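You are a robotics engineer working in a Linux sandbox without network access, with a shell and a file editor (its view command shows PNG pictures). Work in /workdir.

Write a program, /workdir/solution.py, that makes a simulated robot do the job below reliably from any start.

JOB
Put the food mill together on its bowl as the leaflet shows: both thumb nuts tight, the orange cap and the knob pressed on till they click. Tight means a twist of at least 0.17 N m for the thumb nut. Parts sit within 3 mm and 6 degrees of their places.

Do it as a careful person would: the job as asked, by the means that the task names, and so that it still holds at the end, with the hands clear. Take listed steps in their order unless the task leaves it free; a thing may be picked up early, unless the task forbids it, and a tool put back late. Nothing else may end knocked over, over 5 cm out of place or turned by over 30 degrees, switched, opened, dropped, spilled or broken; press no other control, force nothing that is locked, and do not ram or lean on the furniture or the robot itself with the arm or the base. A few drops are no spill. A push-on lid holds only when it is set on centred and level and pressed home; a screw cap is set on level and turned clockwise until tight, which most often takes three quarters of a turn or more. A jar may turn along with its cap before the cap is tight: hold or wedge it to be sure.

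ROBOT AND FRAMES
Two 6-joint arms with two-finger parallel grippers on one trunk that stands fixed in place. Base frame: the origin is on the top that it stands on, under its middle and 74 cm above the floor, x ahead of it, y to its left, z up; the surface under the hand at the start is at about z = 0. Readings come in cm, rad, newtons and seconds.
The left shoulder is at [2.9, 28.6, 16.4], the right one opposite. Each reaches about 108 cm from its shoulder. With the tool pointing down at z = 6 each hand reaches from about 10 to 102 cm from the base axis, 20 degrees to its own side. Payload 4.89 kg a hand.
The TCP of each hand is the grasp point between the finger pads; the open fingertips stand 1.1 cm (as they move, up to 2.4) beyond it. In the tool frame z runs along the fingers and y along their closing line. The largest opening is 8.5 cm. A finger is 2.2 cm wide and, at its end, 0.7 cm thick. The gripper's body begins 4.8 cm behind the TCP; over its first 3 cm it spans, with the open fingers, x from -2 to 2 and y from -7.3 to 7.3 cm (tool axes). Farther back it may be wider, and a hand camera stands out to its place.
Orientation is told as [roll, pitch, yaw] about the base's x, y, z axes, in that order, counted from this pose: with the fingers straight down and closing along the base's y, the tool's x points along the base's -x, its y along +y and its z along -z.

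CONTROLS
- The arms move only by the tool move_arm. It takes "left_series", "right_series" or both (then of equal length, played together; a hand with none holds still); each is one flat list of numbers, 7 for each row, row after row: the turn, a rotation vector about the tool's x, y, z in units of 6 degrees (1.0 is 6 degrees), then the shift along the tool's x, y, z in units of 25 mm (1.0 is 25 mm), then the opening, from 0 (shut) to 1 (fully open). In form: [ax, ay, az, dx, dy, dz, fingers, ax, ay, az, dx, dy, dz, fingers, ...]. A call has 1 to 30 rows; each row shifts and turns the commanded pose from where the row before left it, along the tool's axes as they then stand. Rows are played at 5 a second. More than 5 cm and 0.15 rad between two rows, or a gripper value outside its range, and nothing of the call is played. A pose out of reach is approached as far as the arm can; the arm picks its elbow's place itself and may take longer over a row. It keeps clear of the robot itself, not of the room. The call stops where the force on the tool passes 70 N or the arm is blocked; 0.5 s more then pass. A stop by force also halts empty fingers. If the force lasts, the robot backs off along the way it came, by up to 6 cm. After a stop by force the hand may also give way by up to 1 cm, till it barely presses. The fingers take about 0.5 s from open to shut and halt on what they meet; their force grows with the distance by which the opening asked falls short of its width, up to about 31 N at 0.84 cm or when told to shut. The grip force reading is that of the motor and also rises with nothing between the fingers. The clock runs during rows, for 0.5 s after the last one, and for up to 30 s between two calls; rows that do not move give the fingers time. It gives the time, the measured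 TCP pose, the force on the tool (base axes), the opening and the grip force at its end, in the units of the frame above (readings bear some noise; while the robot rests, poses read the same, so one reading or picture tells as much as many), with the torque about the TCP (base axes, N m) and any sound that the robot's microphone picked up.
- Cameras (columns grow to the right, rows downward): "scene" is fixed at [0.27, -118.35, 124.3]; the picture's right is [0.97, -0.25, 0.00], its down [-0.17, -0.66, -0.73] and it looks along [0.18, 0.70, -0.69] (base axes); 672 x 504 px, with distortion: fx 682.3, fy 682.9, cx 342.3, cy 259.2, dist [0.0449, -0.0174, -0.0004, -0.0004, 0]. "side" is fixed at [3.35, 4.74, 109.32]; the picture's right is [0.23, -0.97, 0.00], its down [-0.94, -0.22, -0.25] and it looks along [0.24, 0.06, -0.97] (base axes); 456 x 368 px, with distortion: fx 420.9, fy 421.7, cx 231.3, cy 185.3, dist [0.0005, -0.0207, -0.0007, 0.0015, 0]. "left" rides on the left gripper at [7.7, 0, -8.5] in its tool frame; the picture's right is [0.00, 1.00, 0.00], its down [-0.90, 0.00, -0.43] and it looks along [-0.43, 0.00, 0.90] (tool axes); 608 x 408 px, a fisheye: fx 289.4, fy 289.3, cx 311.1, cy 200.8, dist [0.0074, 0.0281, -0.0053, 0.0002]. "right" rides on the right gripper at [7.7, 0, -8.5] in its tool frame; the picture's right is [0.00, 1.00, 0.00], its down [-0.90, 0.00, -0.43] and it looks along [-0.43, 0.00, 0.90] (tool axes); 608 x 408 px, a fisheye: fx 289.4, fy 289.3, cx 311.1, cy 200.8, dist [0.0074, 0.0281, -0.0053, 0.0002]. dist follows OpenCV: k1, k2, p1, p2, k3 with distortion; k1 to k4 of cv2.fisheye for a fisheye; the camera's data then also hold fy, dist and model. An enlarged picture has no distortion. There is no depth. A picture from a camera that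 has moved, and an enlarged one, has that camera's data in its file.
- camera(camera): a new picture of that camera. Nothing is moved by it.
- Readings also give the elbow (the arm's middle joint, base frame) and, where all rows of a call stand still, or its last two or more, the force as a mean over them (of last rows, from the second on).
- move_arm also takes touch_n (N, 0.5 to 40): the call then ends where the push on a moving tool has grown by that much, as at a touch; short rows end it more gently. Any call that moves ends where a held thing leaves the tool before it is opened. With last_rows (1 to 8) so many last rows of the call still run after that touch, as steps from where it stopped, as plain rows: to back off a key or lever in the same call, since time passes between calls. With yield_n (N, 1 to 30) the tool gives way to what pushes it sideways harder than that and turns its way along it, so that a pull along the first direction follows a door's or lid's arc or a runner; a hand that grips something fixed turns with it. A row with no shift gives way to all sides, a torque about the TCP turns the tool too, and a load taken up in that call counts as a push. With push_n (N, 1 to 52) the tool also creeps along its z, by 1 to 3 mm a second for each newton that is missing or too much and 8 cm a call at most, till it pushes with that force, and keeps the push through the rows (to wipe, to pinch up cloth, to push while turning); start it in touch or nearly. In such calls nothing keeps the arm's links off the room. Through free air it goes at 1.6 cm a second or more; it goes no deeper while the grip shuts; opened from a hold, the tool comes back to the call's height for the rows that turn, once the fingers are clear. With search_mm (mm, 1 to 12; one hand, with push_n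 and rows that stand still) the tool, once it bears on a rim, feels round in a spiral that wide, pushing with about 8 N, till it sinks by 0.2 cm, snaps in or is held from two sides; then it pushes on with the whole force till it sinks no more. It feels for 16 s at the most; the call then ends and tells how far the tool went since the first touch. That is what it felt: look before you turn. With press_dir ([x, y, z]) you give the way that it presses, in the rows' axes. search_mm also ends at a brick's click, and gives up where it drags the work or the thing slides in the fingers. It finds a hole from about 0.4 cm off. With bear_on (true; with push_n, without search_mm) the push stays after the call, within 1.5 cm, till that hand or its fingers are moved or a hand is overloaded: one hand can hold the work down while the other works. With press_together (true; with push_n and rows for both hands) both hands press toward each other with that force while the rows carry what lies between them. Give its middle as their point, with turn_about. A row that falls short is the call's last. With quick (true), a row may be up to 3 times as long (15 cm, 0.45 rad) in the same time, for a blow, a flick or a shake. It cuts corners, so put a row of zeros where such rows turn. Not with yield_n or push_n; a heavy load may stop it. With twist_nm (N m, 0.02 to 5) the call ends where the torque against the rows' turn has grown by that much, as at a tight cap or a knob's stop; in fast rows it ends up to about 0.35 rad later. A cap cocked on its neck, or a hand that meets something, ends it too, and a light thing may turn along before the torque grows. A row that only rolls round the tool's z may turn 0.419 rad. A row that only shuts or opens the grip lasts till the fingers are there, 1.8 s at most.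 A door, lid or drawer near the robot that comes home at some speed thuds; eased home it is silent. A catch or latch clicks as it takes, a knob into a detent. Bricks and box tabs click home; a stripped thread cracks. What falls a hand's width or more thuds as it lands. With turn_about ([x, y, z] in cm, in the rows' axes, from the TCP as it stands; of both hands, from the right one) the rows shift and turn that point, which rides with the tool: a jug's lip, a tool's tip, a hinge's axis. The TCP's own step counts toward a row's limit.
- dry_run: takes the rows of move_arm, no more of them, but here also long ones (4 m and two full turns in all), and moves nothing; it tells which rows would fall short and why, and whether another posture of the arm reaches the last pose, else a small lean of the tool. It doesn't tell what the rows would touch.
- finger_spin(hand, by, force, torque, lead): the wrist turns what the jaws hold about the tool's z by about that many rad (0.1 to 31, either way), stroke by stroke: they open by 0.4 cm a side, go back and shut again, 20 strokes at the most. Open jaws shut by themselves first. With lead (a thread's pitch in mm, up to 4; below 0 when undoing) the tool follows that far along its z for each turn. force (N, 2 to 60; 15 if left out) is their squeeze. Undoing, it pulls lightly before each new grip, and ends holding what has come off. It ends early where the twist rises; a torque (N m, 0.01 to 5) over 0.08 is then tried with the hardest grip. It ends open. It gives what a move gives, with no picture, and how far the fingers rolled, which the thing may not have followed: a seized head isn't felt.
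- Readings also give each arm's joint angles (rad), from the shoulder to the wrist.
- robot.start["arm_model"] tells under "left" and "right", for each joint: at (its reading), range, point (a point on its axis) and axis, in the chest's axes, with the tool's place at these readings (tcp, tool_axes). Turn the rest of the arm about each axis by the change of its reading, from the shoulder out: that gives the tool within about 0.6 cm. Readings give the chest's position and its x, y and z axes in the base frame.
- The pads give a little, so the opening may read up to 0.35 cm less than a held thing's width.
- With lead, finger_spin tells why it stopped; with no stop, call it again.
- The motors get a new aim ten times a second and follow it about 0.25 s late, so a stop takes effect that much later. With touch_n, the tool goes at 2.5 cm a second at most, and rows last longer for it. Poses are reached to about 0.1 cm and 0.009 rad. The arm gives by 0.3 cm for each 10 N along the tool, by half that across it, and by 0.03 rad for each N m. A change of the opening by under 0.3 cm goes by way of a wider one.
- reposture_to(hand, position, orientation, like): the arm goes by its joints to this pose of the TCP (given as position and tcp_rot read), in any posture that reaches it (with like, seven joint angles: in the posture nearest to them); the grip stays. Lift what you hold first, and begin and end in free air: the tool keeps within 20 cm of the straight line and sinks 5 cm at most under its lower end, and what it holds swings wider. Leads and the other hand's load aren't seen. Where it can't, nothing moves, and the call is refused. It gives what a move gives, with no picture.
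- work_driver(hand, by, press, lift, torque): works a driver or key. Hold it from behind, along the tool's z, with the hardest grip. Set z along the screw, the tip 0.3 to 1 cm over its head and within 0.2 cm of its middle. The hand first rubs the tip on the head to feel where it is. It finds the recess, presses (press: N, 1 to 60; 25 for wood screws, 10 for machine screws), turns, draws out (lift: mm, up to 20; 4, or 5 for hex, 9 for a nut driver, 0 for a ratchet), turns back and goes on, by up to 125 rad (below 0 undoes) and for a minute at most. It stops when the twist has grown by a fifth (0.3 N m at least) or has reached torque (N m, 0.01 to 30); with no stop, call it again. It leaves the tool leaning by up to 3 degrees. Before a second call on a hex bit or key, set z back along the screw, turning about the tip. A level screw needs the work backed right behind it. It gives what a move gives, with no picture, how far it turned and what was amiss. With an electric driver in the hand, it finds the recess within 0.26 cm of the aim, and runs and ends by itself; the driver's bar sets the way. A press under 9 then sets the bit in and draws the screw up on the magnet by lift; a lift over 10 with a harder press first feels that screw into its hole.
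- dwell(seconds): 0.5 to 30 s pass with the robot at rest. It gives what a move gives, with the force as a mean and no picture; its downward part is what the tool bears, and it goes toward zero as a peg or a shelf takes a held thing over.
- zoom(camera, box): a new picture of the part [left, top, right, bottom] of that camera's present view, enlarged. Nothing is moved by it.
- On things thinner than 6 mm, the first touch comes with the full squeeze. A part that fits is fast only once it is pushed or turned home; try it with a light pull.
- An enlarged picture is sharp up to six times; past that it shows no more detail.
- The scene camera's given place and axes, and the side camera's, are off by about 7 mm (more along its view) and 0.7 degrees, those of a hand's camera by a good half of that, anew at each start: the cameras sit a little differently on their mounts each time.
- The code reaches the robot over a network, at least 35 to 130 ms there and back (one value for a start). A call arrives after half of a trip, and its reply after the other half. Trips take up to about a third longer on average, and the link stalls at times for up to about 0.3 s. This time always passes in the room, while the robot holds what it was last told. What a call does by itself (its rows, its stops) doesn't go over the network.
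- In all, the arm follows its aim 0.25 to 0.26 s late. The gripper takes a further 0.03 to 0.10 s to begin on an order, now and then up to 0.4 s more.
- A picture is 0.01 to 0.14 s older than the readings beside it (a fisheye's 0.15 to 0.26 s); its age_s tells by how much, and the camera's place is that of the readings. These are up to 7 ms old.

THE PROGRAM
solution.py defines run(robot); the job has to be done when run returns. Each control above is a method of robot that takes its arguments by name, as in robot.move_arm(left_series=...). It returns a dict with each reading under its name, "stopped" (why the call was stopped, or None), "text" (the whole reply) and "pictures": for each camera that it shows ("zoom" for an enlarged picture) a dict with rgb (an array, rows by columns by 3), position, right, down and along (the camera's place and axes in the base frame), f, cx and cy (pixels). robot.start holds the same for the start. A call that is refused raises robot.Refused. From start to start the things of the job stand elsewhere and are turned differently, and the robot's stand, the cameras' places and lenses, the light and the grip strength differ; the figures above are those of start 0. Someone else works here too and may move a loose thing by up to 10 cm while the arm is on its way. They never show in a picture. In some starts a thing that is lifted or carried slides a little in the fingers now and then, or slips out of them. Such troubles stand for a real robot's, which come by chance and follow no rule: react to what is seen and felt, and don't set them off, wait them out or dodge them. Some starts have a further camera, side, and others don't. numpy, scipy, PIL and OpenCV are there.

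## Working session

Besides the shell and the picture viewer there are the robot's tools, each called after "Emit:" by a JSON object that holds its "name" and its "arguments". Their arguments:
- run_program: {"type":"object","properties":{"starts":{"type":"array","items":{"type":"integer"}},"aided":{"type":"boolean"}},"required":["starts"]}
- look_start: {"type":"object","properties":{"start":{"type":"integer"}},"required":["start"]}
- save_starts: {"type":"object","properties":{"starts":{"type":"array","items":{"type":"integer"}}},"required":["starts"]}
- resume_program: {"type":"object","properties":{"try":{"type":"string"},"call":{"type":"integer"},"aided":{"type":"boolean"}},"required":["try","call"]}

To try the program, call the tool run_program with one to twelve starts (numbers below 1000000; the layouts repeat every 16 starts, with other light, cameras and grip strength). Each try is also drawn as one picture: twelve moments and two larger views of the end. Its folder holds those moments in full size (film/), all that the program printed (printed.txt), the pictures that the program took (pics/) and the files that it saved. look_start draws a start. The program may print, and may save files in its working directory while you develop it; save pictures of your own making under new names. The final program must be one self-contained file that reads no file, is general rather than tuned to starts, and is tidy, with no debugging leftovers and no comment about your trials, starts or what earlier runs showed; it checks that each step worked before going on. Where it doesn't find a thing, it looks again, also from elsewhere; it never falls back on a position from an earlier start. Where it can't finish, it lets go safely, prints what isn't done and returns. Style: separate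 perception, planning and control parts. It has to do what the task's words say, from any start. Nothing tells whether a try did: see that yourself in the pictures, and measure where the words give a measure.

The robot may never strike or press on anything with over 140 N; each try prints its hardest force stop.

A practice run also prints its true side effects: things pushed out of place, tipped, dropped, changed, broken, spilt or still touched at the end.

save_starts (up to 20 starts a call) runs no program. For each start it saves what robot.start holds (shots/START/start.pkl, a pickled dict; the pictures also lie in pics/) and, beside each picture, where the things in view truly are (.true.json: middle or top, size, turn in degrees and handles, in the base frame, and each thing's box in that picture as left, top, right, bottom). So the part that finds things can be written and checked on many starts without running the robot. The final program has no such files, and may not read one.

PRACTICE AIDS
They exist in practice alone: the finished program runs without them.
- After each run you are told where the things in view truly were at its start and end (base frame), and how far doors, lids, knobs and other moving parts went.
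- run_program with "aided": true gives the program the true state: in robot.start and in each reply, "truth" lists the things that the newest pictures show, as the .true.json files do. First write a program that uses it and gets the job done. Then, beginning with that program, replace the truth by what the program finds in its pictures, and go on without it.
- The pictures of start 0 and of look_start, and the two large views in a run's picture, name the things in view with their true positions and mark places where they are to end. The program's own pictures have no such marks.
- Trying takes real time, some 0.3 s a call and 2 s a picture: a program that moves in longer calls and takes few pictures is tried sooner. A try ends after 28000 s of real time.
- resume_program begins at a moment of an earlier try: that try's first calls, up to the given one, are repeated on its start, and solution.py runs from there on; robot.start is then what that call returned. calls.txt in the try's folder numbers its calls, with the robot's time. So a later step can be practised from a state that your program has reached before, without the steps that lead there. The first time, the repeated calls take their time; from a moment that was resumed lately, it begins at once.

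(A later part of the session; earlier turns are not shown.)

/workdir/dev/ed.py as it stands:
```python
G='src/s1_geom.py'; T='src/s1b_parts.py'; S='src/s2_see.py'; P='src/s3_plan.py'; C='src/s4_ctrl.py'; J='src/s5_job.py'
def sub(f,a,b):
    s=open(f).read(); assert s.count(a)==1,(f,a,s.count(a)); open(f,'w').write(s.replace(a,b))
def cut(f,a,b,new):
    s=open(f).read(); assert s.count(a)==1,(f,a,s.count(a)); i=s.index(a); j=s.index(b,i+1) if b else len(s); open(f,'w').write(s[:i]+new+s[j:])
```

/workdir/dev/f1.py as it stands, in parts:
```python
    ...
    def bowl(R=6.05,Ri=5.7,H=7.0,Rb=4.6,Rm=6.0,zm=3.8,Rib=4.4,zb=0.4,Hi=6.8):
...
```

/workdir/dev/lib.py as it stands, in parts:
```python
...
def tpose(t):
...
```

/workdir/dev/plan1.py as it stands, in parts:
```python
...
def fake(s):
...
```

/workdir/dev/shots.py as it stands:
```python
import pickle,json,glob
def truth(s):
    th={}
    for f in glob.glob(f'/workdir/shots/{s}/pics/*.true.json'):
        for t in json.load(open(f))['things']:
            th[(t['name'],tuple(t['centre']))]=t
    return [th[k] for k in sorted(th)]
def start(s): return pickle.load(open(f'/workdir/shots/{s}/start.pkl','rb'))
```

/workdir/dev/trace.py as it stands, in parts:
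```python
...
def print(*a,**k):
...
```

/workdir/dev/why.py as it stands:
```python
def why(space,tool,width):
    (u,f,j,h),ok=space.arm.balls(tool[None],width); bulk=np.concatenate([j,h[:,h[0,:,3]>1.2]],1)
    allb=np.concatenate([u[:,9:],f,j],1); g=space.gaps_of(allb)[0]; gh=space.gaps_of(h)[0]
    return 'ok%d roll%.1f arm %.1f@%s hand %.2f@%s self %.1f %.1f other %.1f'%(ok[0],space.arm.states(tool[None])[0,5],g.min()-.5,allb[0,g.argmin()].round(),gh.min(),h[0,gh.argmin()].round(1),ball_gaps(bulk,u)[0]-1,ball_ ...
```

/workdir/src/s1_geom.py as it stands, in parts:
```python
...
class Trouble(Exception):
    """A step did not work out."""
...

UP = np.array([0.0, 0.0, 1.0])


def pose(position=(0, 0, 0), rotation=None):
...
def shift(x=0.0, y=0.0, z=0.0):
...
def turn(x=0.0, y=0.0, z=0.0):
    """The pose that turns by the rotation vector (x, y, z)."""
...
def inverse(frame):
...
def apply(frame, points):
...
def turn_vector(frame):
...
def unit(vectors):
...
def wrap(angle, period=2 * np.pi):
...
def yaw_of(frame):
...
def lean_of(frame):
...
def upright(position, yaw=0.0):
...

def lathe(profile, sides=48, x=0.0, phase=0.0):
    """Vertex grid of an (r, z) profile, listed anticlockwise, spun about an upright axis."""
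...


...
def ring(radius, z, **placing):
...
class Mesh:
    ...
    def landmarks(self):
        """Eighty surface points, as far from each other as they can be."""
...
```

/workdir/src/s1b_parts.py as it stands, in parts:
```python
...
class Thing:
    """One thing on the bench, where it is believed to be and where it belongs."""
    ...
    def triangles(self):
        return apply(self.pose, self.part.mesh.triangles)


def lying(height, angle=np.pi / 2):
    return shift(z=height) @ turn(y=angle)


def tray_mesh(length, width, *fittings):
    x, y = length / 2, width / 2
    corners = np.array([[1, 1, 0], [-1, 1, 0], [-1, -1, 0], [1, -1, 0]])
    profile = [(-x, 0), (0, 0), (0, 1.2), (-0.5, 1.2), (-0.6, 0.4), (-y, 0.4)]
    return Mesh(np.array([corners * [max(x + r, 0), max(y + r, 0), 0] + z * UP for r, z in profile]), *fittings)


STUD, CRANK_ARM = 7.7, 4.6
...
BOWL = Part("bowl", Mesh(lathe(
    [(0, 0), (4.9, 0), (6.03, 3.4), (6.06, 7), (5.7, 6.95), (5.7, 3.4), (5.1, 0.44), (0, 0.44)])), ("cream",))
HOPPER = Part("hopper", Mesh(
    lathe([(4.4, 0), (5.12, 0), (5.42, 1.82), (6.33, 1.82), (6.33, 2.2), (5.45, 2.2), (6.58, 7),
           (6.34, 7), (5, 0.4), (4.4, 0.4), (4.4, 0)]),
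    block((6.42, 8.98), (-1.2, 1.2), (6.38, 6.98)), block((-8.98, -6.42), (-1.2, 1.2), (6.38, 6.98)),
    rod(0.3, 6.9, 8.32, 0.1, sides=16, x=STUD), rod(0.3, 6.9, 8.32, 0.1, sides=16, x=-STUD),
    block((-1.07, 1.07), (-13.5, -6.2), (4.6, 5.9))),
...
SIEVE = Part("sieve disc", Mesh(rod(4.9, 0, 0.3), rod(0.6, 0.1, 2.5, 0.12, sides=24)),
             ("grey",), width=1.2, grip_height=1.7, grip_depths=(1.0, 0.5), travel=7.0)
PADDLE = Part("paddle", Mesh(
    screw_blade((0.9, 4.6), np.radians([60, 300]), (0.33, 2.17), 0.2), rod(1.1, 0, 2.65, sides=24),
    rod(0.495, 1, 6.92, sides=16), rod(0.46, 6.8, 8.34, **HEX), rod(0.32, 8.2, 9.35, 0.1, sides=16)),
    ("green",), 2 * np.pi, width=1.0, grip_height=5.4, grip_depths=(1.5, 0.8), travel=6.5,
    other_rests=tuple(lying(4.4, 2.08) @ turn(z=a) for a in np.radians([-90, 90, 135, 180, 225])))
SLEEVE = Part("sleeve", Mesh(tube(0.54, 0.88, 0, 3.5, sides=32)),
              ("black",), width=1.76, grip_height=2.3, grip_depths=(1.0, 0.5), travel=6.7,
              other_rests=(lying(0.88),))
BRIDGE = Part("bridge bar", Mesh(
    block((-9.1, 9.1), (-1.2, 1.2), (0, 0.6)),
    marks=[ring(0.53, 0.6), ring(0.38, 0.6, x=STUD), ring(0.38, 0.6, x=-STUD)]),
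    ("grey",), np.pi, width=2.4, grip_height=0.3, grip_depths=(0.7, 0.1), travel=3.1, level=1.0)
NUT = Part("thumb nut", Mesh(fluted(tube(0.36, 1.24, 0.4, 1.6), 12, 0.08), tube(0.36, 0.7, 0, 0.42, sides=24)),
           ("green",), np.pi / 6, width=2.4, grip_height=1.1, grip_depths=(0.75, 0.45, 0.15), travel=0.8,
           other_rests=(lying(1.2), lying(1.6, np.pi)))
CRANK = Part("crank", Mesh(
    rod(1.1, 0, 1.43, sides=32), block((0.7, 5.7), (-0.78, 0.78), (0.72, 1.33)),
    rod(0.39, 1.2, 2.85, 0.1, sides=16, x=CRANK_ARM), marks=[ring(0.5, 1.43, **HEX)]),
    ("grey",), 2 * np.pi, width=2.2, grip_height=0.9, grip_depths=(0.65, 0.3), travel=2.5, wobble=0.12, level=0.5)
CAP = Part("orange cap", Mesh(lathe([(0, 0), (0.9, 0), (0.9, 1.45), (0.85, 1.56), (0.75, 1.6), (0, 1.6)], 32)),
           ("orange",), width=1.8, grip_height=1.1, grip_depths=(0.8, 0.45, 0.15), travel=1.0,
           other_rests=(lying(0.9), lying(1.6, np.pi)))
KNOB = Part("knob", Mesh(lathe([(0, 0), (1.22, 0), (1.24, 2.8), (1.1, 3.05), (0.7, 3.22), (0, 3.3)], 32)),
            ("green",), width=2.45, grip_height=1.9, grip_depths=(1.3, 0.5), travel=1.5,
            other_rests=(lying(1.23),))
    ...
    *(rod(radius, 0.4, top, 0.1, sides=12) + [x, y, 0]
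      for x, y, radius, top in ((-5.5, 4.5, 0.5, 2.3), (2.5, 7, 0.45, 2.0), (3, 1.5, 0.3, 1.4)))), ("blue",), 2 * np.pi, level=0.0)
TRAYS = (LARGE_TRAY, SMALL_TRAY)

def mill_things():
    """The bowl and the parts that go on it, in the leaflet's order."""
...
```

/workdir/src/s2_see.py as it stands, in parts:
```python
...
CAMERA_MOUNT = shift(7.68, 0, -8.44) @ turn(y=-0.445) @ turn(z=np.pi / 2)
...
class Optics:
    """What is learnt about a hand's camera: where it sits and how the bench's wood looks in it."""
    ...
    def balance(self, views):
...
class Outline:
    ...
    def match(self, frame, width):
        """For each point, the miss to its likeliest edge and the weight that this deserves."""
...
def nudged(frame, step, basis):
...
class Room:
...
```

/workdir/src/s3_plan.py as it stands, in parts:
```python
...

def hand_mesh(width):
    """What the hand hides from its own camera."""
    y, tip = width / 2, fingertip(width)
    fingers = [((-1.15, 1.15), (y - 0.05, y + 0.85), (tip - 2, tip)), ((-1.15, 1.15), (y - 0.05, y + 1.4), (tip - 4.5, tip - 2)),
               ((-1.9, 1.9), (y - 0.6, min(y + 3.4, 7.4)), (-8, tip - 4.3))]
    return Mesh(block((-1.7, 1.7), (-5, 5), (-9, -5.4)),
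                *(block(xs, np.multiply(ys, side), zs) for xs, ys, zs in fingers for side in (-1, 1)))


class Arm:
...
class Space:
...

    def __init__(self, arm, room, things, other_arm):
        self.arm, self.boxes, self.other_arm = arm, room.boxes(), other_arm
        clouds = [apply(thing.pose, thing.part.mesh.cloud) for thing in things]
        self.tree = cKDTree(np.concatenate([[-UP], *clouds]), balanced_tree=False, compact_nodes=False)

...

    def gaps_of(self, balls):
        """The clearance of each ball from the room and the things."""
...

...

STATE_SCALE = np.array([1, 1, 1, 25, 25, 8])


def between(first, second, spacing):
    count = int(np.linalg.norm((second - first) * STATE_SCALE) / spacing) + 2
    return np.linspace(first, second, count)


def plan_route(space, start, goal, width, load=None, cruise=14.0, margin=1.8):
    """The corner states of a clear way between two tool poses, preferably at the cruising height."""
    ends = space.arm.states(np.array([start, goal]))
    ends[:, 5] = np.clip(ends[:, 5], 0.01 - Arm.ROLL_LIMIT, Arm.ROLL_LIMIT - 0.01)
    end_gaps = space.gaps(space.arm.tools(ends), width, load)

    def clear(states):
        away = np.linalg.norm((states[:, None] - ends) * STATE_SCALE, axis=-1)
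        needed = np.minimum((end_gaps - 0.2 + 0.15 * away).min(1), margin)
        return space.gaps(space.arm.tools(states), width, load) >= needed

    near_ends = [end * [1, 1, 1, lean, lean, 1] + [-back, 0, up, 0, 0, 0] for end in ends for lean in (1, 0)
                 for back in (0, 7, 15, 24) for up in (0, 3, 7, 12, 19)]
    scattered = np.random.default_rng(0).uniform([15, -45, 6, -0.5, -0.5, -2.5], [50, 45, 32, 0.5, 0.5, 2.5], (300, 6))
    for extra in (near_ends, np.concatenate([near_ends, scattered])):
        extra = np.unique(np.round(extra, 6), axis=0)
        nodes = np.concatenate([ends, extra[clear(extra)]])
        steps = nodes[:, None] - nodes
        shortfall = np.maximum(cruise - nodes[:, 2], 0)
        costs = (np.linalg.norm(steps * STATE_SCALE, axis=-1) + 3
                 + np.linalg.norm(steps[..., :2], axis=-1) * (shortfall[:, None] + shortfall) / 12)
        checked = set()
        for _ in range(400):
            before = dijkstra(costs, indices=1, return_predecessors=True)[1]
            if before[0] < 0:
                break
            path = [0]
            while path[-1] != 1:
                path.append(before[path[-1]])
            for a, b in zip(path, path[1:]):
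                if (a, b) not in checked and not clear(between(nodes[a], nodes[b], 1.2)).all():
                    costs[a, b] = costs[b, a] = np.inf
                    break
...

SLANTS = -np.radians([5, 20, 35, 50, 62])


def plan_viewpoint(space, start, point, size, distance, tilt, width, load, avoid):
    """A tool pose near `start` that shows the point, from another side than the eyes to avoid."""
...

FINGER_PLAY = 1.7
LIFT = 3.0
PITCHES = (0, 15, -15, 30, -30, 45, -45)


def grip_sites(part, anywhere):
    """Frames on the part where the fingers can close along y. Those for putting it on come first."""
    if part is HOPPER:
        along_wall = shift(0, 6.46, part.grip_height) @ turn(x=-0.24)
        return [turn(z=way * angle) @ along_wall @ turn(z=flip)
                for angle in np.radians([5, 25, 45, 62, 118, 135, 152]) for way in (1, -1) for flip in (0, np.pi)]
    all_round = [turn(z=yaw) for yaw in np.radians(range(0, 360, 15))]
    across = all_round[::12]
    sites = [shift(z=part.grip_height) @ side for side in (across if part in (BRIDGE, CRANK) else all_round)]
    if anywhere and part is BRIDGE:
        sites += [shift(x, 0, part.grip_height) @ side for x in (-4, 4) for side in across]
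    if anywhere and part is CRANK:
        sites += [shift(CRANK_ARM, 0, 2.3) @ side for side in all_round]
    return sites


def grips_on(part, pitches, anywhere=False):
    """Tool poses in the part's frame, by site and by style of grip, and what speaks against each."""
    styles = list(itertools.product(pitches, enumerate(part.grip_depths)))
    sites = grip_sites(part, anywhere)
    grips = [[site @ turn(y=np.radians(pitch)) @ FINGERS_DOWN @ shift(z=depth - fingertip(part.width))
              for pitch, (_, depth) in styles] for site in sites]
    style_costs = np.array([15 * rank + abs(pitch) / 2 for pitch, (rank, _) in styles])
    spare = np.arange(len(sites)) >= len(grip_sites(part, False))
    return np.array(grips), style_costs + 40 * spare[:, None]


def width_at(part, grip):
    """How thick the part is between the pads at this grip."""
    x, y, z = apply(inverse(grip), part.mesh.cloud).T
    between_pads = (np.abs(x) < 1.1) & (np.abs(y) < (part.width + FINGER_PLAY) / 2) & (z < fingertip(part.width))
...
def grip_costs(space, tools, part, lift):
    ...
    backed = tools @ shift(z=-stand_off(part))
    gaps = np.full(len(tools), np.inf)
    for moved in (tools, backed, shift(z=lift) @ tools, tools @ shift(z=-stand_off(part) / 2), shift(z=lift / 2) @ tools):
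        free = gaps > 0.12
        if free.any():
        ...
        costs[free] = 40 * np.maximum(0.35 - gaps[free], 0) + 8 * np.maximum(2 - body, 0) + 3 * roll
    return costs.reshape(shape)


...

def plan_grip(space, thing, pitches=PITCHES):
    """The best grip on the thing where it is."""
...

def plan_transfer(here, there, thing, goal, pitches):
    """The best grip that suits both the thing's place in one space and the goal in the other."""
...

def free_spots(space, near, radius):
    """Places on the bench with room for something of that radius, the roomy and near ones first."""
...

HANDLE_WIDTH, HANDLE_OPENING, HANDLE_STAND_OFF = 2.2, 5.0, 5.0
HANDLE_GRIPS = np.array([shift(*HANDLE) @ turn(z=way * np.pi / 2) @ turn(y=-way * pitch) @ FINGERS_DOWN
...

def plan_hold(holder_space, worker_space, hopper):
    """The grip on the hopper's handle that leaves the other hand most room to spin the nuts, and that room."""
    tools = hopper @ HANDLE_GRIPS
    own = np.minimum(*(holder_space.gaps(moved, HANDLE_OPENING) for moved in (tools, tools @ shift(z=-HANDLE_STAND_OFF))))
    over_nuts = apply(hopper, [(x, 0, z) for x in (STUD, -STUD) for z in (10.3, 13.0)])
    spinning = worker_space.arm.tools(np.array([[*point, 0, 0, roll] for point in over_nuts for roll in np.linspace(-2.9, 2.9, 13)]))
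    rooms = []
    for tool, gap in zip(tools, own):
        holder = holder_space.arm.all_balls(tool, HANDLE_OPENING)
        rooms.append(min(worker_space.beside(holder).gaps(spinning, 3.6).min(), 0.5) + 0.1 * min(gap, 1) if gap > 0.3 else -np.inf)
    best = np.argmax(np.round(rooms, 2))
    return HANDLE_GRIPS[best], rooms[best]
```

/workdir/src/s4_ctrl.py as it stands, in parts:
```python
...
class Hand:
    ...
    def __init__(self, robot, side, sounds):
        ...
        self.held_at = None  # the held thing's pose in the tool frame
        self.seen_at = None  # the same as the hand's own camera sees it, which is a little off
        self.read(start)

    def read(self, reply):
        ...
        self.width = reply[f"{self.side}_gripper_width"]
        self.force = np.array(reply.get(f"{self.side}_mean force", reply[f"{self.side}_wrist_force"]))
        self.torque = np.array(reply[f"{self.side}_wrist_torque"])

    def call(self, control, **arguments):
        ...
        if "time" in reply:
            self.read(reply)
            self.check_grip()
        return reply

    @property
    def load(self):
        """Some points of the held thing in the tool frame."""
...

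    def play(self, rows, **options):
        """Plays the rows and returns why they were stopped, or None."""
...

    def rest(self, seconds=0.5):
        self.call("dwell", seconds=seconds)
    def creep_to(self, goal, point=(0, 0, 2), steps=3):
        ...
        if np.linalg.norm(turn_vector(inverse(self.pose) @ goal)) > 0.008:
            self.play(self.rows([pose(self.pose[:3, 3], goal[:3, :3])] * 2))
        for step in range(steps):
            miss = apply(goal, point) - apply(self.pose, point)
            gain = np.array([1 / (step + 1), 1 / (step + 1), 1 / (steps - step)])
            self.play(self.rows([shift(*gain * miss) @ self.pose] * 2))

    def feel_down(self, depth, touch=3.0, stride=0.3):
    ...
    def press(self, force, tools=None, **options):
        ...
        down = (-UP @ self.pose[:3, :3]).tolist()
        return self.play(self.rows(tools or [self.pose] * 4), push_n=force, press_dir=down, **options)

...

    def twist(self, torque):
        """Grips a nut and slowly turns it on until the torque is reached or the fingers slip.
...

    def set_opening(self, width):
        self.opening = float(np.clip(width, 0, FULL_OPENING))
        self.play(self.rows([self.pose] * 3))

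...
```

```bash
cd /workdir && python3 - <<'E'
exec(open('dev/ed.py').read())
# ---- parts
sub(T,'''             ("grey",), width=1.2, grip_height=1.7, grip_depths=(1.0, 0.5), travel=7.0)''','''             ("grey",), width=1.2, grip_height=1.7, grip_depths=(1.0, 0.5), travel=7.0, wobble=0.03)''')
sub(T,'''grip_height=5.4, grip_depths=(1.5, 0.8), travel=6.5,''','''grip_height=5.4, grip_depths=(1.5, 0.8), travel=6.5, wobble=0.05,''')
sub(T,'''grip_height=2.3, grip_depths=(1.0, 0.5), travel=6.7,''','''grip_height=2.3, grip_depths=(1.0, 0.5, 0.0), travel=6.7,''')
sub(T,'''("grey",), np.pi, width=2.4, grip_height=0.3, grip_depths=(0.7, 0.1), travel=3.1, level=1.0)''','''("grey",), np.pi, width=2.4, grip_height=0.3, grip_depths=(0.7, 0.1), travel=3.1, wobble=0.03, level=1.0)''')
sub(T,'''grip_depths=(0.75, 0.45, 0.15)''','''grip_depths=(0.75, 0.45, 0.1)''')
sub(T,'''grip_depths=(0.8, 0.45, 0.15)''','''grip_depths=(0.8, 0.45, 0.0)''')
sub(T,'''grip_depths=(1.3, 0.5), travel=1.5,''','''grip_depths=(1.3, 0.5, 0.1), travel=1.5,''')
sub(T,'''(3, 1.5, 0.3, 1.4)))), ("blue",), 2 * np.pi, level=0.0)''','''(3, 1.5, 0.3, 1.4)))),
    ("blue",), 2 * np.pi, level=0.0)''')
sub(G,'''UP = np.array([0.0, 0.0, 1.0])
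''','''UP = np.array([0.0, 0.0, 1.0])
RANDOM = np.random.default_rng(0)
''')
sub(G,'''def lathe(profile,''','''def steps_between(start, goal, stride, swing):
    """Poses on the straight way to the goal, at most so far apart and turned by so much."""
    step = inverse(start) @ goal
    move, spin = step[:3, 3], turn_vector(step)
    count = int(max(np.linalg.norm(move) / stride, np.linalg.norm(spin) / swing)) + 1
    return [start @ shift(*share * move) @ turn(*share * spin) for share in np.arange(1, count + 1) / count]


def lathe(profile,''')

# ---- planning
sub(P,'''def hand_mesh(width):''','''def finger_gap(width):
    """Points that fill the room between the fingers, so that nothing is ever straddled."""
    return np.array(list(itertools.product([0], np.linspace(-0.5, 0.5, 9) * width, (fingertip(0) - 0.3, 0, -2, -4))))


def hand_mesh(width):''')
sub(P,'''    fingers = [((-1.15, 1.15), (y - 0.05, y + 0.85), (tip - 2, tip)), ((-1.15, 1.15), (y - 0.05, y + 1.4), (tip - 4.5, tip - 2)),
''','''    fingers = [((-1.15, 1.15), (y - 0.05, y + 0.85), (tip - 2, tip)),
               ((-1.15, 1.15), (y - 0.05, y + 1.4), (tip - 4.5, tip - 2)),
''')
sub(P,'''    def __init__(self, arm, room, things, other_arm):
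        self.arm, self.boxes, self.other_arm = arm, room.boxes(), other_arm
''','''    def __init__(self, arm, room, things, other_arm, variety=0.0):
        self.arm, self.boxes, self.other_arm, self.variety = arm, room.boxes(), other_arm, variety
''')
sub(P,'''    def gaps_of(self, balls):''','''    def varied(self, costs):
        """The costs with some chance added, so that a second attempt differs from the first."""
        return costs + self.variety * RANDOM.random(np.shape(costs))

    def gaps_of(self, balls):''')
cut(P,'STATE_SCALE = np.array','SLANTS =','''STATE_SCALE = np.array([1, 1, 1, 25, 25, 8])
STATE_RANGE = [0, -50, 4, -0.8, -0.8, -2.9], [55, 50, 36, 0.8, 0.8, 2.9]
CRUISING_HEIGHT = 14.0


def state_distance(first, second):
    return np.linalg.norm((second - first) * STATE_SCALE, axis=-1)


def between(first, second, spacing):
    return np.linspace(first, second, int(state_distance(first, second) / spacing) + 2)


def shortest_way(ends, nodes, clear):
    """The corners of the best clear way between the ends by way of the nodes, or None. Low travel costs more."""
    nodes = np.concatenate([ends, nodes[clear(nodes)]])
    shortfall = np.maximum(CRUISING_HEIGHT - nodes[:, 2], 0)
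    level = np.linalg.norm(nodes[:, None, :2] - nodes[:, :2], axis=-1)
    costs = state_distance(nodes[:, None], nodes) + 3 + level * (shortfall[:, None] + shortfall) / 12
    checked = set()
    while (before := dijkstra(costs, indices=1, return_predecessors=True)[1])[0] >= 0:
        path = [0]
        while path[-1] != 1:
            path.append(before[path[-1]])
        for a, b in zip(path, path[1:]):
            if (a, b) not in checked and not clear(between(nodes[a], nodes[b], 1.2)).all():
                costs[a, b] = costs[b, a] = np.inf
                break
            checked.add((a, b))
        else:
            return nodes[path]
    return None


def explore(ends, clear):
    """Grows a tree of short steps from each end, and returns the nodes of the first way that joins them."""
    def nearest(tree, state):
        return tree[np.argmin(state_distance(np.array([way[-1] for way in tree]), state))]

    trees = [[[end]] for end in ends]
    for _ in range(1200):
        own, other = trees = trees[::-1]
        aim = RANDOM.uniform(*STATE_RANGE)
        way = nearest(own, aim)
        node = way[-1] + (aim - way[-1]) * min(RANDOM.uniform(2, 8) / state_distance(way[-1], aim), 1)
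        if clear(between(way[-1], node, 1.2)).all():
            own.append([*way, node])
            facing = nearest(other, node)
            if clear(between(node, facing[-1], 1.2)).all():
                return np.array([*way[1:], node, *facing[1:]])
    return ends[:0]


def plan_route(space, start, goal, width, load):
    """The corner states of a clear way between two tool poses, with as wide a margin as can be had."""
    ends = space.arm.states(np.array([start, goal]))
    ends[:, 5] = np.clip(ends[:, 5], 0.01 - Arm.ROLL_LIMIT, Arm.ROLL_LIMIT - 0.01)
    end_gaps = space.gaps(space.arm.tools(ends), width, load)
    if end_gaps[1] < 0:
        raise Trouble("there is no room for the arm where it is to go")

    def clear(margin, states):
        away = state_distance(states[:, None], ends)
        needed = np.minimum((end_gaps - 0.2 + 0.1 * margin * away).min(1), margin)
        return space.gaps(space.arm.tools(states), width, load) >= needed

    near_ends = np.unique([end * [1, 1, 1, lean, lean, 1] + [-back, 0, up, 0, 0, 0] for end in ends for lean in (1, 0)
                           for back in (0, 7, 15, 24) for up in (0, 3, 7, 12, 19)], axis=0)
    for margin, exploring in ((1.8, False), (1.2, False), (1.2, True), (0.5, False), (0.5, True)):
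        test = partial(clear, margin)
        nodes = np.concatenate([near_ends, explore(ends, test)]) if exploring else near_ends
        corners = shortest_way(ends, nodes, test)
        if corners is not None:
            return corners
    raise Trouble("there is no clear way for the arm")


''')
cut(P,'def plan_viewpoint(','FINGER_PLAY =','''def plan_viewpoint(space, start, point, size, tilt, width, load, avoid):
    """A tool pose near `start` that shows what is round the point, from another side than the eyes to avoid."""
    distance = 16 + size
    off_axis = turn(x=0.15) @ shift(z=distance)
    tools = np.array([shift(*point) @ turn(z=azimuth) @ turn(x=np.pi + slant) @ inverse(CAMERA_MOUNT @ off_axis)
                      for slant in SLANTS for azimuth in np.radians(np.arange(0, 360, 15))])
    sights = unit((tools @ CAMERA_MOUNT)[:, :3, 3] - point)
    costs = state_distance(space.arm.states(start[None]), space.arm.states(tools))
    costs += 60 * np.abs(np.arccos(sights[:, 2]) - tilt)
    for eye in avoid:
        costs += 300 * np.maximum(0.6 - np.arccos(np.clip(sights @ unit(eye - point), -1, 1)), 0)
    line = point + np.linspace(size + 1.5, distance - 2, 12)[:, None, None] * sights
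    hindrance = space.gaps_of(np.concatenate([line, np.zeros((*line.shape[:2], 1))], -1)).min(0)
    gaps = space.gaps(tools, width, load)
    costs += 40 * np.maximum(1.4 - hindrance, 0) + 10 * (space.AMPLE - gaps)
    if not (gaps > 1.5).any():
        raise Trouble("there is no room to look from")
    return tools[np.argmin(np.where(gaps > 1.5, space.varied(costs), np.inf))]


''')
cut(P,'FINGER_PLAY =','def width_at(','''FINGER_PLAY = 1.7
LIFT = 3.0
PITCHES = (0, 15, -15, 30, -30, 45, -45)


def grip_sites(part, anywhere):
    """Frames on the part where the fingers can close along y. Those for putting it on come first."""
    if part is HOPPER:
        along_wall = shift(0, 6.46, part.grip_height) @ turn(x=-0.24)
        return [turn(z=way * angle) @ along_wall @ turn(z=flip)
                for angle in np.radians([5, 25, 45, 62, 118, 135, 152]) for way in (1, -1) for flip in (0, np.pi)]
    all_round = [turn(z=yaw) for yaw in np.radians(range(0, 360, 15))]
    across = all_round[::12]
    sites = [shift(z=part.grip_height) @ side for side in (across if part in (BRIDGE, CRANK) else all_round)]
    if anywhere and part is BRIDGE:
        sites += [shift(x, 0, part.grip_height) @ side for x in (-4, 4) for side in across]
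    if anywhere and part is CRANK:
        sites += [shift(CRANK_ARM, 0, 2.3) @ side for side in all_round]
    if anywhere and part in (NUT, CAP):
        sites += [shift(z=0.55) @ turn(y=np.pi) @ side for side in all_round]
    return sites


def grips_on(part, pitches, anywhere=False):
    """Tool poses in the part's frame, by site and by style of grip, and what speaks against each."""
    styles = list(itertools.product(pitches, enumerate(part.grip_depths)))
    sites = np.array(grip_sites(part, anywhere))
    offsets = [turn(y=np.radians(pitch)) @ FINGERS_DOWN @ shift(z=depth - fingertip(part.width))
               for pitch, (_, depth) in styles]
    style_costs = np.array([15 * rank + abs(pitch) / 2 for pitch, (rank, _) in styles])
    spare = np.arange(len(sites)) >= len(grip_sites(part, False))
    return sites[:, None] @ offsets, style_costs + 40 * spare[:, None]


''')
sub(P,'''    gaps = np.full(len(tools), np.inf)
    for moved in (tools, backed, shift(z=lift) @ tools, tools @ shift(z=-stand_off(part) / 2), shift(z=lift / 2) @ tools):
''','''    gaps = np.where(tools[:, 2, 2] < -0.3, np.inf, 0)
    for moved in (tools, backed, shift(z=lift) @ tools, (tools + backed) / 2, shift(z=lift / 2) @ tools):
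''')
sub(P,'''    return costs.reshape(shape)
''','''    return space.varied(costs).reshape(shape)
''')
cut(P,'def plan_grip(','def plan_transfer(','''def plan_grip(space, thing, pitches=None):
    """The best grip on the thing where it is. One that has fallen is gripped aslant, so that it can be turned up."""
    pitches = pitches or (PITCHES if lean_of(thing.pose) < 1 else (45, -45, 60, -60))
    grips, style_costs = grips_on(thing.part, pitches, anywhere=True)
    costs = grip_costs(space, thing.pose @ grips, thing.part, LIFT) + style_costs
    return Transfer(costs.min(), grips.reshape(-1, 4, 4)[costs.argmin()])


''')
cut(P,'def free_spots(','HANDLE_WIDTH,','''def plan_rests(space, part, grip, near):
    """Poses on the bare bench that the held part can be let go in, the roomy and near ones first.

    A part that is held upside down is laid on its side, from where another grip can stand it up.
    """
    rests = [np.eye(4)]
    if grip[2, 2] > 0:
        rests = [part.other_rests[0] @ turn(z=half - yaw_of(grip @ turn(z=np.pi / 2)[:, [1, 0, 2, 3]]))
                 for half in (0, np.pi)]
    ways = np.array([turn(z=yaw) @ rest for yaw in np.radians(range(0, 360, 30)) for rest in rests])
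    spots = np.array(list(itertools.product(np.arange(12, 50, 2.0), np.arange(-50, 56, 2.0), [0.0])))
    outlines = np.array([apply(way, part.mesh.landmarks[:16]) for way in ways])
    room = cKDTree(space.tree.data[::3, :2]).query((spots[:, None, None] + outlines)[..., :2])[0].min(-1)
    room[space.gaps_of(np.column_stack([spots + 12 * UP, np.full(len(spots), 9.0)])) < 0] = 0
    tried = []
    for index in np.argsort(np.linalg.norm(spots - near, axis=1) + 6 * np.maximum(6 - room.max(1), 0)):
        if room[index].max() > 1.2 and all(np.linalg.norm(spots[index] - spot) > 5 for spot in tried):
            tried.append(spots[index])
            goals = (shift(*spots[index]) @ ways)[room[index] > 1.2]
            costs = grip_costs(space, goals @ grip, part, LIFT)
            yield from (goals[best] for best in np.argsort(costs)[:3] if np.isfinite(costs[best]))


''')
sub(P,'''        rests = [part.other_rests[0] @ turn(z=half - yaw_of(grip @ turn(z=np.pi / 2)[:, [1, 0, 2, 3]]))
                 for half in (0, np.pi)]
''','''        closing = np.arctan2(grip[0, 1], grip[1, 1])
        rests = [part.other_rests[0] @ turn(z=closing + half) for half in (0, np.pi)]
''')
cut(P,'def plan_hold(',None,'''def plan_hold(holder_space, worker_space, hopper):
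    """The grip on the hopper's handle that leaves the other hand most room to spin the nuts, and that room."""
    tools = hopper @ HANDLE_GRIPS
    own = np.min([holder_space.gaps(tools @ shift(z=-back), HANDLE_OPENING) for back in (0, HANDLE_STAND_OFF)], 0)
    over_nuts = apply(hopper, [(x, 0, z) for x in (STUD, -STUD) for z in (10.3, 13.0)])
    states = [[*point, 0, 0, roll] for point in over_nuts for roll in np.linspace(-2.9, 2.9, 13)]
    spinning = worker_space.arm.tools(np.array(states))
    rooms = np.full(len(tools), -np.inf)
    for index in np.flatnonzero(own > 0.3):
        space = worker_space.beside(holder_space.arm.all_balls(tools[index], HANDLE_OPENING))
        rooms[index] = min(space.gaps(spinning, 3.6).min(), 0.5) + 0.1 * min(own[index], 1)
    best = np.argmax(np.round(rooms, 2))
    return HANDLE_GRIPS[best], rooms[best]
''')

# ---- control
sub(C,'''        self.seen_at = None  # the same as the hand's own camera sees it, which is a little off
''','')
sub(C,'''        self.torque = np.array(reply[f"{self.side}_wrist_torque"])
''','')
sub(C,'''        self.force = np.array(reply.get(f"{self.side}_mean force", reply[f"{self.side}_wrist_force"]))
''','')
sub(C,'''            self.read(reply)
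            self.check_grip()
''','''            self.read(reply)
            self.other.read(reply)
            self.check_grip(reply)
            self.other.check_grip(reply)
''')
cut(C,'''    @property
    def load(self):''','''    def play(''','''    def check_grip(self, reply):
        left_tool = f"({self.side} hand): the held thing left" in (reply.get("stopped") or "")
        if self.held and (left_tool or self.width < self.held_width / 2):
            thing, self.held = self.held, None
            raise Trouble(f"the {thing.part.name} slipped out of the fingers")

    @property
    def span(self):
        """How far apart the fingers are or are about to be."""
        return max(self.opening, self.width)

    @property
    def load(self):
        """Points in the tool frame that have to be kept clear along with the hand."""
        if self.held:
            cloud = self.held.part.mesh.cloud
            return apply(self.held_at, cloud[::len(cloud) // 250 + 1])
        return finger_gap(self.span)

    @property
    def balls(self):
        return [group[0] for group in self.arm.balls(self.pose[None], self.span)[0]]

''')
cut(C,'''    def play(''','''    def rest(''','''    def play(self, tools, **options):
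        """Moves through the tool poses, one row for each. Returns why the move was stopped, or None."""
        steps = [inverse(before) @ after for before, after in zip([self.pose, *tools], tools)]
        rows = [[*turn_vector(step) / np.radians(6), *step[:3, 3] / 2.5, self.opening / FULL_OPENING] for step in steps]
        for first in range(0, len(rows), 30):
            series = np.ravel(rows[first:first + 30]).tolist()
            reply = self.call("move_arm", **{f"{self.side}_series": series}, **options)
            if any("out of reach" in key for key in reply):
                raise Trouble(f"the {self.side} arm fell short")
            if reply["stopped"]:
                return reply["stopped"]
        return None

    def line(self, goal, stride=2.0, **options):
        """Moves straight to the goal, by at most `stride` cm a row."""
        return self.play(steps_between(self.pose, goal, stride, 0.1), **options)

    def follow(self, corners):
        """Moves along a planned route, pausing at its corners."""
        stride = 3.0 if self.held else 4.4
        tools = steps_between(self.pose, self.arm.tools(corners[:1])[0], stride, 0.135)
        for first, second in zip(corners, corners[1:]):
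            fine = self.arm.tools(between(first, second, 0.5))
            steps = [inverse(a) @ b for a, b in zip(fine, fine[1:])]
            pace = max(max(np.linalg.norm(s[:3, 3]) / stride, np.linalg.norm(turn_vector(s)) / 0.135) for s in steps)
            count = int(pace * len(steps)) + 1
            tools += [*self.arm.tools(np.linspace(first, second, count + 1)[1:]), fine[-1]]
        if stopped := self.play(tools):
            raise Trouble(f"the {self.side} arm was stopped: {stopped}")

''')
sub(C,'''            self.play(self.rows([pose(self.pose[:3, 3], goal[:3, :3])] * 2))
''','''            turned = shift(*apply(self.pose, point) - apply(goal, point)) @ goal
            self.play([*steps_between(self.pose, turned, 1.0, 0.05), turned])
''')
sub(C,'''            self.play(self.rows([shift(*gain * miss) @ self.pose] * 2))
''','''            aim = shift(*gain * miss) @ self.pose
            self.play([*steps_between(self.pose, aim, 1.0, 0.05), aim])
''')
sub(C,'''self.play(self.rows(tools or [self.pose] * 4), push_n''','''self.play(tools or [self.pose] * 4, push_n''')
cut(C,'''    def twist(''','''    def set_opening''','')
sub(C,'''self.play(self.rows([self.pose] * 3))''','''self.play([self.pose] * 3)''')
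E
grep -n "" src/s4_ctrl.py | sed -n 88,135p
```

```text
88:            pace = max(max(np.linalg.norm(s[:3, 3]) / stride, np.linalg.norm(turn_vector(s)) / 0.135) for s in steps)
89:            count = int(pace * len(steps)) + 1
90:            tools += [*self.arm.tools(np.linspace(first, second, count + 1)[1:]), fine[-1]]
91:        if stopped := self.play(tools):
92:            raise Trouble(f"the {self.side} arm was stopped: {stopped}")
93:
94:    def rest(self, seconds=0.5):
95:        self.call("dwell", seconds=seconds)
96:
97:    def creep_to(self, goal, point=(0, 0, 2), steps=3):
98:        """Closes in on the goal along the tool's z so that a point of the tool is lined up.
99:
100:        Every move ends a little off at random, so the sideways misses are averaged over the steps.
101:        """
102:        if np.linalg.norm(turn_vector(inverse(self.pose) @ goal)) > 0.008:
103:            turned = shift(*apply(self.pose, point) - apply(goal, point)) @ goal
104:            self.play([*steps_between(self.pose, turned, 1.0, 0.05), turned])
105:        for step in range(steps):
106:            miss = apply(goal, point) - apply(self.pose, point)
107:            gain = np.array([1 / (step + 1), 1 / (step + 1), 1 / (steps - step)])
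108:            aim = shift(*gain * miss) @ self.pose
109:            self.play([*steps_between(self.pose, aim, 1.0, 0.05), aim])
110:
111:    def feel_down(self, depth, touch=3.0, stride=0.3):
112:        """Goes down by that much at the most, and tells whether something was touched."""
113:        return bool(self.line(shift(z=-depth) @ self.pose, stride, touch_n=touch))
114:
115:    def press(self, force, tools=None, **options):
116:        """Pushes straight down with that force, standing still or going through the tool poses."""
117:        down = (-UP @ self.pose[:3, :3]).tolist()
118:        return self.play(tools or [self.pose] * 4, push_n=force, press_dir=down, **options)
119:
120:    def spin(self, by, torque):
121:        """Turns a nut stroke by stroke, and tells whether the torque was reached."""
122:        reply = self.call("finger_spin", hand=self.side, by=by, force=15, lead=1.0, torque=torque)
123:        self.opening = self.width
124:        return "torque asked for" in (reply["stopped"] or "")
125:
126:    def set_opening(self, width):
127:        self.opening = float(np.clip(width, 0, FULL_OPENING))
128:        self.play([self.pose] * 3)
129:
130:    def look(self, point, radius, pause=0.5, at_load=False):
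131:        """An enlarged picture of what lies within the radius of the point."""
132:        if pause:
133:            self.rest(pause)
134:        x, y, z = apply(inverse(self.pose @ self.optics.mount), point)
135:        lens = self.lens
```

```bash
cd /workdir && cat > dev/q.py <<'E'
exec(open('/workdir/dev/lib.py').read())
import re
for d in ['029_start%d'%s for s in range(18,30)]:
    log=pickle.load(open('/workdir/runs/%s/log.pkl'%d,'rb')); tr=open('/workdir/runs/%s/trace.txt'%d).read().splitlines(); out=[]
    for l in tr:
        m=re.match(r'#(\d+) t\d+ hold_handle',l)
        if not m: continue
        i=int(m[1]); n,k,r=log[i]; side='left' if 'left_series' in k else 'right'
        tool=pose(r[side+'_position'],Rotation.from_euler('xyz',r[side+'_tcp_rot']).as_matrix())@FINGERS_DOWN
        ts=[tpose(t) for n,k,r in log[i:i+7] for t in r.get('truth') or [] if t['name']=='mill hopper']
        if not ts: continue
        T=ts[-1]; H=min((tool@inverse(g) for g in HANDLE_GRIPS),key=lambda H:np.abs(H-T).sum())
        out.append('%.1f/%.2f'%(np.degrees(wrap(yaw_of(H)-yaw_of(T))),(inverse(T)@H)[0,3]))
    print(d[-2:],*out)
E
python3 dev/q.py; grep -h -A8 'hold_handle() ->' runs/029_start{19,21,22,24,26,27,28,29}/trace.txt | grep 'glance' | grep -o 'dyaw [-0-9.]*' | cut -c6- | tr '\n' ' '
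```

```text
18
19 0.5/-0.05 -0.0/0.00 -0.4/0.03 -0.2/0.06 -0.5/0.05 0.4/-0.05 0.3/-0.00 0.5/-0.08 -0.0/-0.02 0.6/0.00 -0.5/0.02
20
21 0.2/0.00 0.2/-0.05 -0.4/0.04 -0.3/0.03 0.1/0.00
22 -0.4/0.06
23
24 -0.3/0.06 -0.2/0.01
25
26 0.2/0.03 -0.1/0.02 0.6/-0.09 -0.2/-0.06 -0.1/0.04 -0.4/-0.02 0.2/-0.07
27 0.2/-0.07
28 -0.3/-0.02 -0.3/-0.02 0.9/-0.15 0.1/-0.03 -0.1/-0.02 0.6/-0.13 0.6/-0.06
29 -0.2/-0.04
0.0 0.0 0.4 0.5 0.5 0.2 -2.0 -1.9 -1.9 0.0 0.0 -0.1 -0.5 -1.5 -1.2 -1.2 
```

```bash
cd /workdir && cat > src/s5_job.py <<'E'


# =============================================================================
# The job: keeping track of the bench, handling parts and assembling the mill
# =============================================================================

class Bench:
    """What is known of the bench, and the moves and pictures that keep it fresh."""

    SURVEY_X, SURVEY_Z, PARKING_Y = 27.0, 30.0, 37.0
    GOOD_SHARE = 0.45

    def __init__(self, robot):
        self.sounds = []
        self.hands = self.left, self.right = [Hand(robot, side, self.sounds) for side in ("left", "right")]
        self.left.other, self.right.other = self.right, self.left
        self.room = Room()
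        self.things = mill_things()
        self.bowl, self.hopper = self.things[:2]
        self.trays = [Thing(part) for part in TRAYS]
        self.variety = 0.0

    def standing(self, *but):
        """The things whose place is known. What is in a hand has none."""
        return [thing for thing in self.things + self.trays if thing.pose is not None and thing not in but]

    @property
    def mounted(self):
        """Whether the hopper is on the bowl."""
        return self.hopper.pose is not None and self.hopper.raised

    def on_mill(self, thing):
        return self.mounted and thing.pose is not None and (thing is self.bowl or thing.raised)

    def space(self, hand, things=None):
        things = self.standing() if things is None else things
        return Space(hand.arm, self.room, things, np.concatenate(hand.other.balls), self.variety)

    def go(self, hand, goal, opening=None):
        """Takes the hand to the goal. Its fingers travel at the narrower of their old and their new opening."""
        if opening is not None and opening < hand.opening:
            hand.set_opening(opening)
        hand.follow(plan_route(self.space(hand), hand.pose, goal, hand.span, hand.load))
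        if opening is not None and opening > hand.opening:
            hand.set_opening(opening)

    def parking(self, hand):
        return shift(self.SURVEY_X, np.sign(hand.arm.base[1]) * self.PARKING_Y, self.SURVEY_Z) @ FINGERS_DOWN

    def park(self, hand):
        if not np.allclose(hand.pose, self.parking(hand), atol=0.3):
            self.go(hand, self.parking(hand))

    def views_of(self, hand, point, size, tilts, margin=1.0):
        """Goes round the point and yields a picture of it from each slant."""
        eyes = []
        for tilt in tilts:
            self.go(hand, plan_viewpoint(self.space(hand), hand.pose, point, size, tilt, hand.span, hand.load, eyes))
            view = hand.look(point, 1.05 * size + margin)
            eyes.append(view.eye)
            yield view

    def overview(self):
        """Wide pictures of the whole bench, from two places for each hand."""
        views = []
        for hand in self.hands:
            self.park(hand)
        for hand in self.hands:
            hand.set_opening(FULL_OPENING)
            side = np.sign(hand.arm.base[1])
            views.append(hand.look((24, side * (self.PARKING_Y + 22), 0), 22))
            for y in (side * self.PARKING_Y, side * 12):
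                self.go(hand, shift(self.SURVEY_X, y, self.SURVEY_Z) @ FINGERS_DOWN)
                views += [hand.look((19, y, 0), 20), hand.look((44, y, 0), 24, pause=0)]
            self.park(hand)
        return views

    def look_about(self):
        """Yields pairs of slanting pictures of one part of the bench after the other."""
        for x, y in itertools.product((self.room.back - 28, 22), (-28, -4, 20, 44)):
            hand = self.left if y > 0 else self.right
            self.park(hand.other)
            try:
                yield list(self.views_of(hand, np.array([x, y, 0.0]), 14, (0.3, 0.7)))
            except Trouble:
                continue

    def get_bearings(self):
        """Measures the room, calibrates both cameras on the bowl and finds all things."""
        for hand in self.hands:
            hand.line(shift(x=min(self.SURVEY_X - hand.pose[0, 3], 0)) @ hand.pose, stride=4)
        views = self.overview()
        for hand in self.hands:
            hand.optics.balance([view for view in views if view.optics is hand.optics])
        self.room.measure(views)
        for hand in self.hands:
            self.calibrate(hand, views)
            self.park(hand)
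        self.room.measure(views)
        self.take_stock(views)

    def calibrate(self, hand, overview):
        singles = ([view] for view in sorted(overview, key=lambda view: abs(view.eye[1])))
        for views in itertools.chain(singles, self.look_about()):
            if self.bowl.pose is None:
                Search(views[:1], self.room).find([self.bowl])
            if self.bowl.pose is not None:
                self.park(hand.other)
                close = list(self.views_of(hand, self.bowl.middle, BOWL.mesh.radius, (0.2, 0.8, 0.5, 0.8)))
                mount, frame, share = fit_mount(upright([*self.bowl.pose[:2, 3], 0]), close)
                if share > 0.58:
                    hand.optics.mount, self.bowl.pose = mount, frame
                    return
                self.bowl.pose = None
        raise Trouble("the bowl was not found")

    def take_stock(self, views):
        """Finds all loose things anew, looking again from other places for those that are missing."""
        if self.mounted:
            found = Thing(HOPPER)
            Search(views, self.room, floor=self.hopper.seat[2, 3]).find([found])
            if found.pose is not None:
                self.move_mill(found.pose)
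        mill = [thing for thing in self.things if self.on_mill(thing)]
        loose = [thing for thing in self.things + self.trays if thing not in mill]
        Search(views, self.room, mill).find(loose)
        elsewhere = self.look_about()
        while missing := [thing for thing in loose if thing.pose is None and thing.part not in TRAYS]:
            more = next(elsewhere, None)
            if more is None:
                break
            Search(more, self.room, self.standing()).find(missing)
        if self.bowl.pose is not None:
            self.bowl.pose = upright([*self.bowl.middle[:2], 0])
        self.room.clutter = 0.0
        self.room.right = min(self.room.right_of(self.standing()), -40)

    def move_mill(self, hopper_pose):
        """Takes note of where the hopper now is on the bench, and with it the bowl and all that it carries."""
        new, old = (upright([*frame[:2, 3], 0], yaw_of(frame)) for frame in (hopper_pose, self.hopper.pose))
        for thing in [thing for thing in self.things if self.on_mill(thing)]:
            thing.pose = new @ inverse(old) @ thing.pose

    def locate(self, hand, thing):
        """Measures a thing from close by, and returns the pictures."""
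        part = thing.part
        if self.on_mill(thing):
            return self.inspect(hand, thing)
        views = list(self.views_of(hand, thing.middle, part.mesh.radius, (0.3, 0.8), margin=1.5))
        others = self.standing(thing)
        search = Search(views, self.room, others)
        guesses = [thing.pose, *(frame for _, frame in search.candidates(part, thing.middle)[:1])]
        spread = np.maximum(part.spread, [0, 0, 0, 0.05, 0.05, 0])
        frame, share = fit_best(part, guesses, views, spread, 1.0, reach=0.3 + part.mesh.radius / 12, others=others)
        if share < self.GOOD_SHARE or search.agreement(part, frame, views) < 0.4:
            raise Trouble(f"the {part.name} is no longer where it was")
        thing.pose, thing.score = straightened(part, frame), share
        return views

    def glance(self, hand, point, may_turn=True):
        """Follows a slight shift of the mill or the bare bowl from where the hand is. Tells whether it was seen."""
        body = self.hopper if self.mounted else self.bowl
        spread = body.part.spread * [1, 1, 0.003, 0.1, 0.1, 0.5 if may_turn else 0.003]
        frame, shares = fit_pose(body.part, body.pose, [hand.look(point, 10.5)], spread, 0.6, self.standing(body),
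                                 basis=pose(body.pose[:3, 3]))
        if shares[0] < self.GOOD_SHARE:
            return False
        if body is self.hopper:
            self.move_mill(frame)
        else:
            body.pose = frame
        return True

    def inspect(self, hand, *things):
        """Measures the mill and these things on it, and returns the pictures."""
        hopper = self.hopper
        wide, close = [], {thing: [] for thing in things if thing is not hopper}
        for view in self.views_of(hand, apply(hopper.pose, (0, 0, 6)), 9.0, (0.35, 0.7), margin=2.0):
            wide.append(view)
            for thing in close:
                close[thing].append(hand.look(thing.middle, thing.part.mesh.radius + 1, pause=0))
        spread = HOPPER.spread * ([1, 1, 1, 5, 5, 1] if hopper in things else 1)
        guesses = [hopper.pose @ turn(z=yaw) for yaw in (0, 0.12, -0.12)]
        frame, hopper.score = fit_best(HOPPER, guesses, wide, spread, 0.6, reach=0.8, others=self.standing(hopper))
        if hopper.score < self.GOOD_SHARE:
            raise Trouble("the mill is not where it was")
        self.move_mill(frame)
        if hopper in things:
            hopper.pose, self.bowl.pose = frame, upright([*frame[:2, 3], 0])
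        for thing, views in close.items():
            guesses = [shift(z=lift) @ thing.pose for lift in np.arange(0, min(thing.part.travel, 2.5), 0.6)]
            spread = np.maximum(thing.part.spread * [0.5, 0.5, 0.5, 0, 0, 0.5], [0, 0, 0, 0.03, 0.03, 0])
            frame, thing.score = fit_best(thing.part, guesses, views, spread, 0.55, others=self.standing(thing))
            thing.pose = frame if thing.score > 0.35 else None
        for thing in things:
            if thing.pose is None:
                thing.seated = False
                raise Trouble(f"the {thing.part.name} is not on the mill")
        return [*wide, *itertools.chain(*close.values())]


def straightened(part, frame):
    """The pose without its lean, if that is too slight to be measured."""
    if lean_of(frame) > 0.02 + 0.1 / part.mesh.radius:
        return frame
    middle = part.mesh.middle
    return upright(apply(frame, middle), yaw_of(frame)) @ shift(*-middle)


class Handling:
    """Picks things up, watches them in the hand and sets them down."""

    def __init__(self, bench):
        self.bench = bench

    def reach(self, hand, thing, grip, views):
        """Brings the open fingers round the thing, after a last look at it. Returns the tool's goal."""
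        bench, part = self.bench, thing.part
        bench.go(hand, thing.pose @ grip @ shift(z=-stand_off(part)), part.width + FINGER_PLAY)
        views = [*views, hand.look(thing.middle, 1.05 * part.mesh.radius + 0.8)]
        frame, shares = fit_pose(part, thing.pose, views, part.spread, others=bench.standing(thing))
        if shares[-1] < 0.6 * shares[:-1].mean() and not bench.on_mill(thing):
            raise Trouble(f"the {part.name} is no longer where it was")
        thing.pose = straightened(part, frame)
        tool = thing.pose @ grip
        if hand.line(tool @ shift(z=-1), touch_n=6) or hand.line(tool, touch_n=6):
            raise Trouble(f"the fingers met something on the way to the {part.name}")
        return tool

    def pick(self, hand, thing, grip, views):
        part = thing.part
        tool = self.reach(hand, thing, grip, views)
        hand.set_opening(0)
        width = width_at(part, grip)
        if abs(hand.width - width) > 0.45 or hand.width < width / 2:
            raise Trouble(f"the fingers did not close on the {part.name}")
        lift = max(LIFT, part.travel + 1) if self.bench.on_mill(thing) else LIFT
        along_pads = (inverse(hand.pose) @ tool)[:3, 3] * [1, 0, 1]
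        hand.held, hand.held_at, hand.held_width = thing, shift(*along_pads) @ inverse(grip), hand.width
        thing.pose, thing.seated = None, False
        hand.line(shift(z=lift) @ hand.pose, stride=1)

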